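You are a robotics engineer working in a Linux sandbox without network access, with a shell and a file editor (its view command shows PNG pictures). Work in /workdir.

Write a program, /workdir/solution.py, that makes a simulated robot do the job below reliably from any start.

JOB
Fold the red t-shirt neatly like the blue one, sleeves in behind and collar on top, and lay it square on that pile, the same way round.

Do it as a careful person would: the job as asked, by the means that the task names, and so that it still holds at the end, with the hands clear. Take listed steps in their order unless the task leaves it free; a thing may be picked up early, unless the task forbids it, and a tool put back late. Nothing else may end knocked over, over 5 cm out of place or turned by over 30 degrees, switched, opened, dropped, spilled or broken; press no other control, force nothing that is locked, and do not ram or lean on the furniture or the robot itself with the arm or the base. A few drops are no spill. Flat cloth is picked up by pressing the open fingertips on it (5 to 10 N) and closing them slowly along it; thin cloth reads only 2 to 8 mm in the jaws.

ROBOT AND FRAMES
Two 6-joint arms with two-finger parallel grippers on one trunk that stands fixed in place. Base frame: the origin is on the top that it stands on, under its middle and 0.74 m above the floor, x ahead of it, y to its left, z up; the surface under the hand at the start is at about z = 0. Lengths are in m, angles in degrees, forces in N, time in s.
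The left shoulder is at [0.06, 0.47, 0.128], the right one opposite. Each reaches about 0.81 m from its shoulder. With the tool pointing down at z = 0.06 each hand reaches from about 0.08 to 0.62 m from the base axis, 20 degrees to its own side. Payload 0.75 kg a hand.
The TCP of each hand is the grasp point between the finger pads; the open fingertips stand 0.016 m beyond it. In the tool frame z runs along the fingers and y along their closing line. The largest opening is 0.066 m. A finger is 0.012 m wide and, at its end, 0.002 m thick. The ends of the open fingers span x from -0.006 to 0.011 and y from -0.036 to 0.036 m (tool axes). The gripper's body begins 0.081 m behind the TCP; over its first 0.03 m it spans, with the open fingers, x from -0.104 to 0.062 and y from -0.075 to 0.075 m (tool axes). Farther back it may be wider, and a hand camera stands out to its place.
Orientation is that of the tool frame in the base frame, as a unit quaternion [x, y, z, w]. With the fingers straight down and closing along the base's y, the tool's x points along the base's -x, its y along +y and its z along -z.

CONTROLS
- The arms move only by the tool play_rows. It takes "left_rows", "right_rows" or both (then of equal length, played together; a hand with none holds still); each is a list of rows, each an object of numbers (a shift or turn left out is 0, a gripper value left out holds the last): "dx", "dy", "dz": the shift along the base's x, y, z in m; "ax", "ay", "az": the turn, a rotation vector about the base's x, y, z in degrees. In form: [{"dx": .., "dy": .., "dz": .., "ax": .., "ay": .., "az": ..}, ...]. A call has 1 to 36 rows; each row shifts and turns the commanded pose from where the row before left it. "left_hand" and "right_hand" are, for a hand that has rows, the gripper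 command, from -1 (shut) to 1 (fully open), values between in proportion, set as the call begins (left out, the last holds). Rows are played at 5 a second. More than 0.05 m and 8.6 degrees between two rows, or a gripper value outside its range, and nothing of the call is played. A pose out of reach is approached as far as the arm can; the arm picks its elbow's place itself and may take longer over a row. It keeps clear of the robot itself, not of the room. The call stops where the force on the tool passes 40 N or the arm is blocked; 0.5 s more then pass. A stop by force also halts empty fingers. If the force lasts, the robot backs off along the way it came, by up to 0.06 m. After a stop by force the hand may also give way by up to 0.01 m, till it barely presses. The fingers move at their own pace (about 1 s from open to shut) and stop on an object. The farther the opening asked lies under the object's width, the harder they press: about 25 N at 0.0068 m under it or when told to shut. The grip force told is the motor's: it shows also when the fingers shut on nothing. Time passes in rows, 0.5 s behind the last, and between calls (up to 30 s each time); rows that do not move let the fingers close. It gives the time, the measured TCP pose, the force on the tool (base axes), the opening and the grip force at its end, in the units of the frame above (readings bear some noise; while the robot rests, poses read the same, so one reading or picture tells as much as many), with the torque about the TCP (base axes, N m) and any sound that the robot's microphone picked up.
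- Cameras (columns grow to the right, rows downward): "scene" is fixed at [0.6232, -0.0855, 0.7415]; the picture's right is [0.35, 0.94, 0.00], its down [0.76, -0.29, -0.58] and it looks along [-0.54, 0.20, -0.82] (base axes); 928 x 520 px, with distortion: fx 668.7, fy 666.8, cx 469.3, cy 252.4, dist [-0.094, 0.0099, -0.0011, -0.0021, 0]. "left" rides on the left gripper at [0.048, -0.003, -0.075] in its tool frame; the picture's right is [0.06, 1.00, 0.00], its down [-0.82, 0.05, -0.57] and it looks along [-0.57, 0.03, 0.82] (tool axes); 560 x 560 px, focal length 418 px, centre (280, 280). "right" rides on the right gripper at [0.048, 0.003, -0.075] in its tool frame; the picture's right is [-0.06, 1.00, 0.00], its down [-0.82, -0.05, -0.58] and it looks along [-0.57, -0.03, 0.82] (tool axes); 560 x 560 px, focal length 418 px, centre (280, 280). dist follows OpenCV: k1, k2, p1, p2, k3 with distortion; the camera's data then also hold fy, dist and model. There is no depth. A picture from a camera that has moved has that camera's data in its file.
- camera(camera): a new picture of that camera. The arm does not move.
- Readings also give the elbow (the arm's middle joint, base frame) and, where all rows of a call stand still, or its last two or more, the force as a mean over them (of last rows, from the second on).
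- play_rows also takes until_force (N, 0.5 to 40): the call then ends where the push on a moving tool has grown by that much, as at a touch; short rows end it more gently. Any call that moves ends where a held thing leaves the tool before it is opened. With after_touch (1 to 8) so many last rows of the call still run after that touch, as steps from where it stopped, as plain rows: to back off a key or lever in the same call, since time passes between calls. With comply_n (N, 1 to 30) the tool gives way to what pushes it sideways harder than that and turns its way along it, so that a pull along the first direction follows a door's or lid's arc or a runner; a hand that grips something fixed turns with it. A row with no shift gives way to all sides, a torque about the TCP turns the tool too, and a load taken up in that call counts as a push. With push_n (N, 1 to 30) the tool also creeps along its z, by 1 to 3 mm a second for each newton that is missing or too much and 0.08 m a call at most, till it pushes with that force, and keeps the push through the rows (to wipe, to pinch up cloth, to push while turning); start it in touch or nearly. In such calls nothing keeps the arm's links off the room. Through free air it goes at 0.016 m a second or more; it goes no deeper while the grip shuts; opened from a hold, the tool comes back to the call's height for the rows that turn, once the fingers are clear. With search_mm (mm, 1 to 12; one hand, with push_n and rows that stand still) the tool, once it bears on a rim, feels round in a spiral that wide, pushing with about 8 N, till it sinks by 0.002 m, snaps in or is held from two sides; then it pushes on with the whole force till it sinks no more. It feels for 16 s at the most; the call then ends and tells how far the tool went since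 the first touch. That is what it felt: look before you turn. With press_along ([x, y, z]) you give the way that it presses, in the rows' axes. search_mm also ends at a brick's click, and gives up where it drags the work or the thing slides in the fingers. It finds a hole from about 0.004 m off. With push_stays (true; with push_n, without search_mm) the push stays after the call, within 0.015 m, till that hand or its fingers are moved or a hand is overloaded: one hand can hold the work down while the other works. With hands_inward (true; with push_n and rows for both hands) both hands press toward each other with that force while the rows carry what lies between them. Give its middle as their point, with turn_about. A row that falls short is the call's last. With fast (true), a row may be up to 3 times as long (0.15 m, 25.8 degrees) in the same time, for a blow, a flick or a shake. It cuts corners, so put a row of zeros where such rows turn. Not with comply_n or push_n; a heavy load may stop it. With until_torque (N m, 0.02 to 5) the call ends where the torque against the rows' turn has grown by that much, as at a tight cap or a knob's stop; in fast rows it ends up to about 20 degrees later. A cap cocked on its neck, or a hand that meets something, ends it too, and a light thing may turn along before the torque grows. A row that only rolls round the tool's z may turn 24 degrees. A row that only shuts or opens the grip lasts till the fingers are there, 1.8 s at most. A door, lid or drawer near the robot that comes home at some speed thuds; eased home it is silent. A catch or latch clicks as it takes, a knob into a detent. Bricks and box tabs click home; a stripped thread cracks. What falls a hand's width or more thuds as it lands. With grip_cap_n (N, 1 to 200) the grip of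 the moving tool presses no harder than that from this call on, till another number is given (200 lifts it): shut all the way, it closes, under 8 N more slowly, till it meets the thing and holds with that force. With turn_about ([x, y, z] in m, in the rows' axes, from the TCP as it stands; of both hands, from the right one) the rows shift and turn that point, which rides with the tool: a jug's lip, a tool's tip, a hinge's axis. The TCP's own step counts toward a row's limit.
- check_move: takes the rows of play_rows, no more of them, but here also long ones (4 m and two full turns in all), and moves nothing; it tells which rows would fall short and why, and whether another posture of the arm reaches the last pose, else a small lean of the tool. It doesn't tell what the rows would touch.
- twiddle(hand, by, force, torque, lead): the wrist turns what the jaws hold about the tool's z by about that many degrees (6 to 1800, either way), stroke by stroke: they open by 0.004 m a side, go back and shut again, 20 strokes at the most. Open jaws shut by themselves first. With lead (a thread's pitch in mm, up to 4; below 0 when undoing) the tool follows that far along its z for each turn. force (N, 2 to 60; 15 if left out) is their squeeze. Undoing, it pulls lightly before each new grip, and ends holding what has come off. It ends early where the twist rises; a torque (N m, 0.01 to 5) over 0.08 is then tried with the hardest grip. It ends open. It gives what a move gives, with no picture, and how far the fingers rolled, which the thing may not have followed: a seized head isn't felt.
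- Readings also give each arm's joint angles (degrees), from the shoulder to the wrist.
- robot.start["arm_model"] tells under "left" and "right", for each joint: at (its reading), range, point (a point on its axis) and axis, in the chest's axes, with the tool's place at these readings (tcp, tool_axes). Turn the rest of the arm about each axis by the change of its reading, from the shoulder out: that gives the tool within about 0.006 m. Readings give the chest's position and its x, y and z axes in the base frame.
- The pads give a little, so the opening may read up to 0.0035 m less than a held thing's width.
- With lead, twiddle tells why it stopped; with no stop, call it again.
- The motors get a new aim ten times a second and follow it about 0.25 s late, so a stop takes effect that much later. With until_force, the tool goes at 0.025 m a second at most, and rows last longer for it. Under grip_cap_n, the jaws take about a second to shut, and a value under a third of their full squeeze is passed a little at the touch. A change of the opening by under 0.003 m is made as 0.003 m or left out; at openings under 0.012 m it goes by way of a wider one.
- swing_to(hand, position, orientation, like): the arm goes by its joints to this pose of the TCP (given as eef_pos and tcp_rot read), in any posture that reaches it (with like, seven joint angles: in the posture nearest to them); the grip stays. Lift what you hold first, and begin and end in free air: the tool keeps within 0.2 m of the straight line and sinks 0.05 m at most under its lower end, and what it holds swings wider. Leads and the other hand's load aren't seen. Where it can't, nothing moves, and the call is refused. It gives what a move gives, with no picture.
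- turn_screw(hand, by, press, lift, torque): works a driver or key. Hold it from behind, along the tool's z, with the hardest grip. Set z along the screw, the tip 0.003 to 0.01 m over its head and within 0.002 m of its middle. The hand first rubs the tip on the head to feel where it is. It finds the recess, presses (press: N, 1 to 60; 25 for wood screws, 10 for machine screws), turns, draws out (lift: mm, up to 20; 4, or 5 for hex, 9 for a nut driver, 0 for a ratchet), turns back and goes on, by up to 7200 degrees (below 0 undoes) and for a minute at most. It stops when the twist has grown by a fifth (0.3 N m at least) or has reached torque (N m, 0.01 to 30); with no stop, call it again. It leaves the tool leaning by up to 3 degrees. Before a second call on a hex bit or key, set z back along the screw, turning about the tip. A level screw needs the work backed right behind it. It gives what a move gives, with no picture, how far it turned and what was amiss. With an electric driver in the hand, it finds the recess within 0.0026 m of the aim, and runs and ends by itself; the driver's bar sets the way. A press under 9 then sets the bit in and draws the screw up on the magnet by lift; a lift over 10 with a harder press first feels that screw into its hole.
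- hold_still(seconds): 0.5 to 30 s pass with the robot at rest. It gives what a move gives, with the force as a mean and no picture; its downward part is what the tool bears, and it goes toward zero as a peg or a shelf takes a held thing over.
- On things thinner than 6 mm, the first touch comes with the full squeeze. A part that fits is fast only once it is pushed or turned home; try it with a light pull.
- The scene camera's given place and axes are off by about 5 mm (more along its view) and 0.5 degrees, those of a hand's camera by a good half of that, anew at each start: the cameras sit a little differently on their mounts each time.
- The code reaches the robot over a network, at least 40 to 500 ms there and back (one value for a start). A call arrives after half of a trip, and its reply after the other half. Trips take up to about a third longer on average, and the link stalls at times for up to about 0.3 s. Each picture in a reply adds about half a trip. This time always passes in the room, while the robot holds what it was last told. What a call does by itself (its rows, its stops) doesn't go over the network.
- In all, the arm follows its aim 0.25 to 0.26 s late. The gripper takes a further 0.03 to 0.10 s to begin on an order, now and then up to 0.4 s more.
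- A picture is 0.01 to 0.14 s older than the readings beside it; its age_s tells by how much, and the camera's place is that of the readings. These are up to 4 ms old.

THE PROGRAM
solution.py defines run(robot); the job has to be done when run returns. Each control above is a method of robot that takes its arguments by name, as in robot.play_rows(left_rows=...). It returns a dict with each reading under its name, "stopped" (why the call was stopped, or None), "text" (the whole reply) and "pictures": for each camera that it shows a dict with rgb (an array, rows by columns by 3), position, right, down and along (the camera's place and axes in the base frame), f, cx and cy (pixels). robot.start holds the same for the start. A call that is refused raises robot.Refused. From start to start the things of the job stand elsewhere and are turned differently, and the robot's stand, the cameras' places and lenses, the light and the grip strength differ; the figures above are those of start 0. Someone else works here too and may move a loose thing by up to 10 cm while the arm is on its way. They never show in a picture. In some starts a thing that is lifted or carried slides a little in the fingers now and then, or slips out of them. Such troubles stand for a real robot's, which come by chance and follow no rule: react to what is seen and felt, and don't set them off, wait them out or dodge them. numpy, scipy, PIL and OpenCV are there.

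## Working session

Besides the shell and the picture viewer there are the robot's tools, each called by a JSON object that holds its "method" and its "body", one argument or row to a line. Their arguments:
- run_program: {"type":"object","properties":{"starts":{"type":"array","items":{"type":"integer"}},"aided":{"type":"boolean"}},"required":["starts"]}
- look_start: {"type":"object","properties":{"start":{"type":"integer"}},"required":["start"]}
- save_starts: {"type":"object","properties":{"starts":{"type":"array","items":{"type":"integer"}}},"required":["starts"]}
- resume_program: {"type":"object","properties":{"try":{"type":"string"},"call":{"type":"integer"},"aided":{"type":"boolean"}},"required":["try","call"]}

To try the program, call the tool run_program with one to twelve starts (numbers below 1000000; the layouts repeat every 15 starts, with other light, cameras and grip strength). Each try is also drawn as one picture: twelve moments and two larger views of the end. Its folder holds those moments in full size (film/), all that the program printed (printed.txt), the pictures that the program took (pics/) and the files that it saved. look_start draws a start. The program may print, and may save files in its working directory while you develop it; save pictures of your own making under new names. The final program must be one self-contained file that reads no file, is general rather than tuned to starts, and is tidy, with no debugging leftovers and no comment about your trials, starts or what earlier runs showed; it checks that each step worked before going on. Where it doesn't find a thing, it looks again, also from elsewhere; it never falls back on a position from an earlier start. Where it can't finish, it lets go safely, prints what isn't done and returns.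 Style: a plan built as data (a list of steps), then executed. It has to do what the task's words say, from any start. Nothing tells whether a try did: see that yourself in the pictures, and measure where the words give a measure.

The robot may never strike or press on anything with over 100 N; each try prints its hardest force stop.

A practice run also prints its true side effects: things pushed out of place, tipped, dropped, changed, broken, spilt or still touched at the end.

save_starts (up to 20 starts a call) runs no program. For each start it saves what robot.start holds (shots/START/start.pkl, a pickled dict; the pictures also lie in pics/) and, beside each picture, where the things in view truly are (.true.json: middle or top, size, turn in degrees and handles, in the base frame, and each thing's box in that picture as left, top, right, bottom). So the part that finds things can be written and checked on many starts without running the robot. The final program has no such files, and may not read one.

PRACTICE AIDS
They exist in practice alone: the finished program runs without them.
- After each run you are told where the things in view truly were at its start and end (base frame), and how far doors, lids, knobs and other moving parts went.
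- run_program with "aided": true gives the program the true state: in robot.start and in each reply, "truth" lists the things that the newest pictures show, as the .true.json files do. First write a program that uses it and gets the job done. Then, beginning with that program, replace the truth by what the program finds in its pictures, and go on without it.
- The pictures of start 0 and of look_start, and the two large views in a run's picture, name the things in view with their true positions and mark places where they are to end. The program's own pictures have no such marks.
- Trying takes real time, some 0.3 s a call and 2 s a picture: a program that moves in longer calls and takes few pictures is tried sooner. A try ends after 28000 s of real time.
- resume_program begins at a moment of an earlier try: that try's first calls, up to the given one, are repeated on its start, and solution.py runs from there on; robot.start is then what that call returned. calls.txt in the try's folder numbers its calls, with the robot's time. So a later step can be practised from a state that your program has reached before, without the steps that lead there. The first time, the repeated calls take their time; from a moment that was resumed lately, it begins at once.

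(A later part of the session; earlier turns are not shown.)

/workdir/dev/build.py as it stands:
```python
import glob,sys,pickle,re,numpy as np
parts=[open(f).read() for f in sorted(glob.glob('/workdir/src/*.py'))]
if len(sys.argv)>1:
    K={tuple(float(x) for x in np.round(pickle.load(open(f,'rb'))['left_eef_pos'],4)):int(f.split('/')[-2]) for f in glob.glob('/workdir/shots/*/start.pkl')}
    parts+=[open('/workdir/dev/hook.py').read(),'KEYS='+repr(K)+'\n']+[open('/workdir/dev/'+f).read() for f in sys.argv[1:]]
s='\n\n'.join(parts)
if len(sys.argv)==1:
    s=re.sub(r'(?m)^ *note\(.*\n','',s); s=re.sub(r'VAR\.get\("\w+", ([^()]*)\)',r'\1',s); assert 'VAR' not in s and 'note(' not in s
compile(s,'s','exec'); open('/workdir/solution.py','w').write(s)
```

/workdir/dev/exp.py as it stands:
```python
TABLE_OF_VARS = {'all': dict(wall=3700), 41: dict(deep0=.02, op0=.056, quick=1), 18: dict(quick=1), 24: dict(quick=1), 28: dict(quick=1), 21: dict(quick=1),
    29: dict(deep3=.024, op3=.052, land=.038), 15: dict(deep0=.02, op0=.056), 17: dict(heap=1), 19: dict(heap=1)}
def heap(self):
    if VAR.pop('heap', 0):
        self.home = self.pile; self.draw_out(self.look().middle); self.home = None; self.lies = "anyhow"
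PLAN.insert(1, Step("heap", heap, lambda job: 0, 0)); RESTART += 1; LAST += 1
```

```bash
cd /workdir; sed -n 271,500p src/f_job.py; cat src/g_plan.py; cat dev/hook.py
```

```text
        self.arms.park([other for other in HANDS if other != hand])
        self.take({hand: pinch_pose(hand, spot, heading(spot - SHOULDER[hand][:2]), floor=floor)}, Pinch(0.032))
        self.trail(hand)

    def free_hands(self):
        """Lays down what the hands still hold and lifts them."""
        holding = sorted(filter(self.arms.holds, HANDS), key=lambda hand: -SIDE[hand] * self.bench[1])[:1]
        others = [hand for hand in HANDS if hand not in holding]
        self.arms.play([self.arms.moved(others)], opening=WIDE_OPEN)
        self.arms.play([self.arms.raised(others, 0.15)])
        for hand in holding:
            self.trail(hand)

    def push_pile(self, goals, up):
        """Slides the pile by its lowest shirt toward the first of the goals for which a hand gets behind it."""
        run_up = 0.022 + 0.003 * self.misses
        routes = [route for route in (pushing_route(self.pile, goal, up, run_up) for goal in goals) if len(route) > 1]
        expect(routes, "no hand gets behind the pile")
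        route = routes[0]
        (hand, start), = route[0].items()
        back = unit((start - route[-1][hand])[:2])
        self.arms.park([other for other in HANDS if other != hand])
        with contextlib.suppress(Trouble):
            self.approach(self.pile_top, route[0], WIDE_OPEN)
            self.arms.skim(route, 0.011)
        reached = self.pile.middle + (self.arms.pose(hand) - start)[:2] + back * run_up
        self.arms.play([self.arms.moved([hand], back * 0.02, 0.012), self.arms.moved([hand], back * 0.03, 0.1)])
        self.look_at_pile(reached)

    # ------------------------------------------------------------ steps

    def survey(self):
        first = [self.arms.view(camera, picture) for camera, picture in self.arms.robot.start["pictures"].items()]
        red = max((Shape([view], "red", 0.02) for view in first), key=lambda shape: shape.area)
        self.shirt, self.whereabouts = None, red.middle if red.found else self.bench
        views = self.look().views
        blue = max((Shape([view], "blue", PILE_HEIGHT) for view in views), key=lambda shape: shape.area)
        self.look_at_pile(blue.middle if blue.found else np.array([0.4, -0.4]))
        bare = np.any([np.any(view.from_above(("wood", "red")), axis=0) for view in views + self.pile_top.views], axis=0)
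        things = TABLE.xy[morph(~bare, cv2.MORPH_OPEN, 4) & (abs(TABLE.xy[..., 0] - 0.36) < 0.17)][:, 1]
        y = self.shirt.middle[1]
        self.room = things[things < y - 0.1].max(initial=-0.6), things[things > y + 0.1].min(initial=0.6)
        self.bench = np.array([0.34, self.lane(-0.05 if self.room[0] < -0.26 else 0.05, 0.25, 0.255)])
        self.meeting = np.array([0.295, self.lane(np.sign(self.pile.middle[1]) * 0.1, 0.18, 0.24)])

    def room_to_work(self):
        note("room", self.room, self.bench)
        expect(self.room[1] - self.room[0] > SLEEVE_SPAN, "there is no room to spread the shirt")

    def clear_bench(self):
        """After a setback: takes the shirt off the fetched pile and pushes that back."""
        if self.home:
            self.seat = None
            shirt = self.look(PILE_HEIGHT)
            cells = TABLE.xy[morph(shirt.mask, cv2.MORPH_ERODE, 6)]
            beyond = self.pile.beyond(cells)
            if beyond.min() < 0:
                self.draw_out(cells[beyond.argmin()], PILE_HEIGHT)
            self.look_at_pile(self.pile.middle)
            self.shirt = None
            self.return_pile()

    def stretch_out(self, spots, span):
        """Lifts the shirt by two spots, draws them so far apart and lays it out."""
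        spin, y = spin_to(spots, X), self.lane(self.bench[1], 0.25, 0.28)
        lift = [Station(sum(spots.values()) / 2, 0.11, inward=24),
                Station((0.45, y), 0.32, spin, span=max(0.29, span_of(spots) - 0.01), inward=30),
                Station((0.5, y), 0.31, spin, span=span, inward=30)]
        lay = [Station((x, y), z, spin, span=span - 0.003, inward=30) for x, z in ((0.48, 0.266), (0.28, 0.066), (0.21, 0.016))]
        self.carry(choose_grasps(spots, [lift, lay], 24), Pinch(0.045), [lift, lay], 0 * X, release=0.04)
        self.whereabouts = self.bench

    def spread(self):
        """Stretches the shirt between the sleeve ends that stick out, or else works toward them tip by tip."""
        shirt = self.look(0.008)
        self.up, self.face_down = -X, True
        rim = shirt.outline
        if self.lies == "as found":
            lines = rim[:, None] - rim
            tips = rim[list(np.unravel_index(np.argmax(np.linalg.norm(lines, axis=2) + 0.15 * lines[..., 1]), lines.shape[:2]))]
        else:
            reach = np.min([np.linalg.norm(rim - SHOULDER[hand][:2], axis=1) for hand in HANDS], axis=0)
            far = rim[np.argmax(rim[:, 0] - 5 * np.maximum(reach - 0.69, 0))]
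            tips = far, shirt.farthest_from(far)
        first, second = (shirt.inside_tip(tip, self.inset(0.015 if self.lies == "as found" else 0.009)) for tip in tips)
        spots = between_hands(first, second)
        span = span_of(spots)
        note("tips", self.lies, span, shirt.area)
        if self.lies == "as found" or self.lies == "stretched" and shirt.area > VAR.get("triangle", 0.062):
            self.stretch_out(spots, SLEEVE_SPAN)
            self.lies = "stretched"
        elif self.lies == "drawn by a tip" and span > 0.36:
            self.stretch_out(spots, min(span + 0.03, max(span, SLEEVE_SPAN)))
            self.lies = "stretched"
        else:
            self.draw_out(first)
            self.lies = "drawn out" if self.lies == "anyhow" else "drawn by a tip"

    def lay_flat(self):
        """Hangs the shirt from its hem corners and lays it out, turned over if it lies face down."""
        middle, up, _ = self.hem()
        self.lies = "anyhow"
        y, across = self.bench[1], turned(up, 90)
        corners = (self.shirt.rim_from(middle + up * 0.016, side) - up * 0.016 - side * VAR.get("in0", 0.015) for side in (across, -across))
        spots = between_hands(*(corner + up * self.inset(VAR.get("deep0", 0.013)) for corner in corners))
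        spin, span = spin_to(spots, X), span_of(spots) - VAR.get("slack0", 0.002)
        back = np.sign(up[0]) * (-1 if self.face_down else 1)
        lift = [Station(middle + up * 0.03, 0.065), Station((0.345 - np.sign(up[0]) * 0.015, y), 0.255, span=span)]
        lift += [Station((0.345 + back * out, y), 0.385, spin, span=span) for out in (0.11, 0.205)]
        lay = [Station((0.345 + back * out, y), z, spin, max(back, 0) * tilt * X, span)
               for out, z, tilt in ((0.172, 0.348, 0), (-0.13, 0.055, 20), (-0.187, 0.008, 30))]
        self.carry(choose_grasps(spots, [lift, lay], 12), Pinch(VAR.get("op0", 0.048), up, VAR.get("thin0", 0.0023)), [lift, lay], -back * X)
        self.up, self.face_down, self.whereabouts = back * X, False, self.bench

    def fold_first_side(self):
        """Hangs the shirt from one fold line, turns it crosswise and lays it face down with that side on top."""
        middle, collar, width = self.front()
        up = unit(collar - middle)
        hands = HANDS if self.bench[1] > 0 else HANDS[::-1]
        side = turned(up, -90 * SIDE[hands[0]] * np.sign(up[0]))
        inside = (middle + collar) / 2 + side * (self.pile.width / 2)
        high, low = (self.shirt.rim_from(inside - side * gathered, end) - end * self.inset(0.026)
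                     for end, gathered in ((up, 0), (-up, (BODY_WIDTH - width) / 2)))
        spots = dict(zip(hands, (high, low)))
        spin = spin_to(spots, X)
        ahead = -X * np.sign(turned(side, spin)[0])
        start, centre = (low + high) / 2, np.array([0.35, self.lane(0.02 * SIDE[hands[0]], 0.22, 0.27)])
        end = centre + ahead * 0.125
        lift = [Station(start - side * 0.02, 0.065), Station((start + centre * X) / 2, 0.285),
                Station(centre * (1, 0.5), 0.38, spin * 0.3), Station(centre, 0.38, spin * 0.65),
                Station(centre - ahead * 0.11, 0.38, spin), Station(end - ahead * 0.33, 0.372, spin)]
        lay = [Station(end - ahead * 0.32, 0.32, spin), Station(end - ahead * 0.06, 0.055, spin, -15 * ahead),
               Station(end - ahead * 0.01, 0.009, spin, -VAR.get("tilt1", 30) * ahead)]
        legs = [[at._replace(span=span_of(spots) + VAR.get("taut1", 0.013)) for at in leg] for leg in (lift, lay)]
        self.carry(choose_grasps(spots, legs, 0), Pinch(0.05), legs, ahead * 0.7)
        self.up, self.folded_side, self.whereabouts = turned(up, spin), ahead, centre

    def fold_second_side(self):
        """Folds the other side over by its hem corner and the end of its sleeve."""
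        edge, out, neck = self.first_fold()
        corner, cuff = (self.shirt.inside_tip(self.shirt.farthest(out + lean * self.up), self.inset(0.018)) for lean in (-1, 0.4))
        hinge = edge @ out + self.pile.width + 0.6 * (neck - self.pile.width / 2) + VAR.get("wide2", 0.008)
        spots = between_hands(corner, cuff)
        goals = between_hands(corner - 2 * out * max(corner @ out - hinge + VAR.get("taper", 0.012), VAR.get("least", 0.04)), cuff - 2 * out * (cuff @ out - hinge))
        self.fold_over(spots, Pinch(0.036, -out), goals, -out, 0.006, 6)
        self.whereabouts = edge + out * neck

    def turn_lengthwise(self):
        """Turns the strip on the table till its collar points to the robot."""
        middle, self.up, length, _ = self.strip()
        goal = np.array([0.32, self.lane(0.0, 0.18, 0.23)])
        self.slide(middle, self.up * (length / 2 - 0.05), goal, wrap(180 - heading(self.up)), WIDE_OPEN)

    def spots_at_end(self, box, end, depth, inset):
        """Two spots so deep inside one end of the folded shirt and so far from its sides."""
        inside = box.middle + end * (box.length / 2 - 0.06)
        left, right = (self.shirt.edge(inside, turned(end, angle), 0.03)[0] for angle in (90, -90))
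        half = turned(end, 90) * max(np.linalg.norm(left - right) / 2 - inset, 0.056)
        pair = [(left + right) / 2 + side for side in (half, -half)]
        out = np.mean([(self.shirt.rim_from(spot, end) - spot) @ end for spot in pair]) - self.inset(depth)
        return between_hands(*(spot + end * out for spot in pair))

    def fold_across(self):
        """Folds the shoulders over on to the hem."""
        middle, down, length, _ = box = self.strip()
        spots = self.spots_at_end(box, down, VAR.get("deep3", 0.018), VAR.get("inset3", 0.022))
        landing = self.spots_at_end(box, -down, VAR.get("land", 0.032), 0.03)
        shift = (sum(landing.values()) - sum(spots.values())) / 2
        goals = {hand: spot + shift for hand, spot in spots.items()}
        self.fold_over(spots, Pinch(VAR.get("op3", 0.046), -down, VAR.get("thin3", 0.0027)), goals, -down * 0.4, 0.012, 0)
        self.up, self.whereabouts = -down, middle - down * length / 4

    def slide_aside(self):
        """Slides the folded shirt beyond the place where the pile is to stand."""
        middle, up, length, _ = self.packet()
        goal = self.meeting + X * (self.pile.length / 2 + 0.051 + length / 2)
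        self.slide(middle, 0.05 * turned(up, 90), goal, -heading(up), 0.02)

    def line_up_pile(self):
        """Brings the pile so near the robot that it will pass the folded shirt."""
        self.look_at_pile(self.pile.middle)
        self.home = self.home or self.pile
        beside = np.sign(self.pile.middle[1] - self.meeting[1]) * (self.pile.width + 0.027)
        self.push_pile([self.meeting + (0.01, beside)], X)

    def fetch_pile(self):
        self.push_pile([self.meeting], X)

    def lay_on_pile(self):
        """Lifts the folded edge and draws the shirt up on to the pile by it."""
        self.shirt = None
        box, pile = self.packet(), self.pile
        spots = self.spots_at_end(box, -box.up, VAR.get("deep", 0.011), VAR.get("inset", 0.024))
        start, spin = sum(spots.values()) / 2, spin_to(spots, pile.up)
        creep = VAR.get("creep", 0.02) * (self.home.middle - pile.middle)
        end = pile.middle - creep - pile.up * (box.length / 2 - VAR.get("gather", 0.027))

        def station(place, z, spin, tilt):
            return Station(place, PILE_HEIGHT + z, spin, tilt * pile.up, span_of(spots) - VAR.get("slack", 0.002), None)

        high = VAR.get("high", 0.09)
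        top = station(0.6 * start + 0.4 * end, high, spin, 20)
        legs = [[station(start - pile.up * 0.005, -0.01, 0, 0)], [station(start - pile.up * 0.02, 0.025, 0.3 * spin, 5)], [top], [top],
                [station(end + pile.up * 0.08, 0.08, spin, 20)], [station(end + pile.up * 0.04, 0.045, spin, 20)], [station(end, 0.015, spin, 20)]]
        self.carry(choose_grasps(spots, legs, 0), Pinch(0.04, box.up, 0.0035, 8), legs, -pile.up, step=0.02, release=0.025)
        self.up, self.whereabouts = pile.up, pile.middle

    def return_pile(self):
        """Pushes the pile out into line with its place and then home; on a long way it halts short, to aim anew."""
        home, here = self.home.middle, self.pile.middle
        out, along = home - here
        goals = [here + (out + 0.008) * X] if out > 0.025 else []
        goals.append(home + (0.008, -0.12 * np.sign(along)) if abs(along) > 0.2 else home)
        if out > 0.035:
            goals.append(np.array([home[0], self.meeting[1]]))
        with contextlib.suppress(Trouble):
            self.push_pile(goals, self.home.up)
# ---------------------------------------------------------------- the plan
# A step whose check fails is done again up to "repeats" times; any other setback
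# leads back to clearing the bench and spreading the shirt anew.

Step = collections.namedtuple("Step", "goal action check repeats")
PLAN = [
    Step("find the shirt and the pile", Job.survey, Job.room_to_work, 3),
    Step("clear the bench", Job.clear_bench, Job.pile_home, 8),
    Step("spread the shirt", Job.spread, Job.hem, 0),
    Step("lay it flat, front up", Job.lay_flat, Job.lies_even, 4),
    Step("fold one side and sleeve behind", Job.fold_first_side, Job.first_fold, 0),
    Step("fold the other side and sleeve behind", Job.fold_second_side, Job.strip, 0),
    Step("turn the shirt lengthwise", Job.turn_lengthwise, Job.strip, 0),
    Step("fold it in half, collar on top", Job.fold_across, Job.packet, 0),
    Step("make room for the pile", Job.slide_aside, Job.room_made, 2),
    Step("line the pile up", Job.line_up_pile, Job.pile_in_line, 4),
    Step("slide the pile to where both hands reach it", Job.fetch_pile, Job.pile_near, 5),
    Step("lay the shirt square on the pile", Job.lay_on_pile, Job.on_pile, 0),
    Step("slide the pile back to its place", Job.return_pile, Job.pile_home, 8),
]
RESTART, LAST = 1, len(PLAN) - 1
MOST_MISSES = 6
PATIENCE = 1500  # s of the robot's time after which the job is not begun anew


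def attempt(job, step, setbacks):
    """Does a step until its check passes; gives the last setback if it never does."""
    job.misses = 0
    while True:
        acted = False
        note(TAG.__setitem__(0, step.action.__name__.replace("_", "")) or "begin")
        try:
            step.action(job)
            acted = True
            step.check(job)
            return None
        except setbacks as setback:
            note("SETBACK", setback, "")
            with contextlib.suppress(*setbacks):
                job.free_hands()
            job.misses += 1
            harmless = isinstance(setback, Missed) and not acted
            if job.misses > (MOST_MISSES if harmless else step.repeats * acted):
                job.lies = job.lies if acted else "anyhow"
                return setback


def run(robot):
    job, done = Job(robot), 0
    setbacks = (Trouble, robot.Refused)
    while done < len(PLAN):
        setback = attempt(job, PLAN[done], setbacks)
        if setback is None:
            done += 1
        elif RESTART < done < LAST and job.arms.reading["t"] < VAR.get("patience", PATIENCE):
            done = RESTART
        else:
            if job.home and done < LAST:
                attempt(job, PLAN[LAST], setbacks)
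            undone = PLAN[done:] if job.home else PLAN[done:LAST]
            print(f"Stopped, as {setback}. Not done: " + "; ".join(step.goal for step in undone) + ".")
            break
    with contextlib.suppress(*setbacks):
        job.arms.park(HANDS)
# ---- development hook
import pickle, time, traceback, collections
VAR = {}
TAG = ['start']; T0 = time.time()
np.set_printoptions(precision=3, suppress=True, linewidth=200, legacy='1.25')
def _f(a):
    if isinstance(a, (float, np.floating)): return '%.3f' % a
    if isinstance(a, (list, tuple)): return '(' + ' '.join(map(_f, a)) + ')'
    return str(a)
def note(*a):
    if a == ('',) * len(a) if all(isinstance(x, str) for x in a) else False: return
    with open('log.txt', 'a') as f: f.write('[%d] %s ' % (time.time() - T0, TAG[0]) + ' '.join(map(_f, a)) + '\n')
class Spy:
    def __init__(s, r):
        s.r = r; s.start = r.start; s.Refused = r.Refused; s.last = r.start; s.n = 0; s.truth = {}; s.keep(r.start)
    def keep(s, r):
        for t in r.get('truth') or []: s.truth[t['name']] = t
    def play_rows(s, **k):
        if time.time() - T0 > VAR.get('wall', 1e9): raise Enough
        s.n += 1; before = s.last; r = s.last = s.r.play_rows(**k)
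        o = []
        for h in HANDS:
            if h + '_rows' in k:
                g = np.array(before[h + '_eef_pos']) + np.sum([[x['dx'], x['dy'], x['dz']] for x in k[h + '_rows']], 0)
                p = as_pose(h, np.array(r[h + '_eef_pos']), Rotation.from_quat(r[h + '_tcp_rot']))
                o += [h[0], p[:3], p[3:].round().astype(int), 'e', ((r[h + '_eef_pos'] - g) * 1000).round().astype(int), 'F', np.round(r[h + '_force']).astype(int), 'w%.1f' % (1000 * r[h + '_width'])]
        note('#%d t%.0f' % (s.n, r['t']), *o, r['stopped'] or '', *[l for l in r['text'].split('\n') if 'reach' in l or 'sound' in l])
        return r
    def camera(s, camera):
        s.n += 1; r = s.r.camera(camera=camera); s.keep(r)
        near = camera != 'scene' and s.last[camera + '_eef_pos'][2] < .3
        pickle.dump(dict(r, last={k: v for k, v in s.last.items() if k != 'pictures'}), open(f'shot_{s.n:03d}_{camera}_{"near" * bool(near)}{TAG[0]}.pkl', 'wb'))
        if camera == 'right' and not near and s.truth: note('#%d truth' % s.n, {k: v for k, v in s.truth.get('red merino t-shirt', {}).items() if k not in ('name', 'box', 'centre')})
        if camera == 'right' and not near and s.truth and 'pile' in TAG[0]: note('slabs', [(np.array(t['centre'][:2]), t.get('yaw')) for n, t in s.truth.items() if n.startswith('folded')])
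        return r
_run = run
def run(robot):
    key = tuple(np.round(robot.start['left_eef_pos'], 4)); s = KEYS.get(key)
    VAR.update(TABLE_OF_VARS.get('all', {})); VAR.update(TABLE_OF_VARS.get(s, {})); note('start', s, VAR)
    spy = Spy(robot)
    try: _run(spy)
    except Enough: print('enough')
    except Exception as e: note('CRASH', traceback.format_exc()); print('CRASH', repr(e)[:100])
    TAG[0] = 'end'; spy.camera('scene')
class Enough(BaseException): pass
```

```bash
cd /workdir; python3 dev/build.py exp.py; timeout 550 python3 dev/fake.py 15 18 21 22 26 29 3b 2>&1 | tail -40
```

```text
start 15
start 18
start 21
start 22
start 26
start 29
start 3b
```

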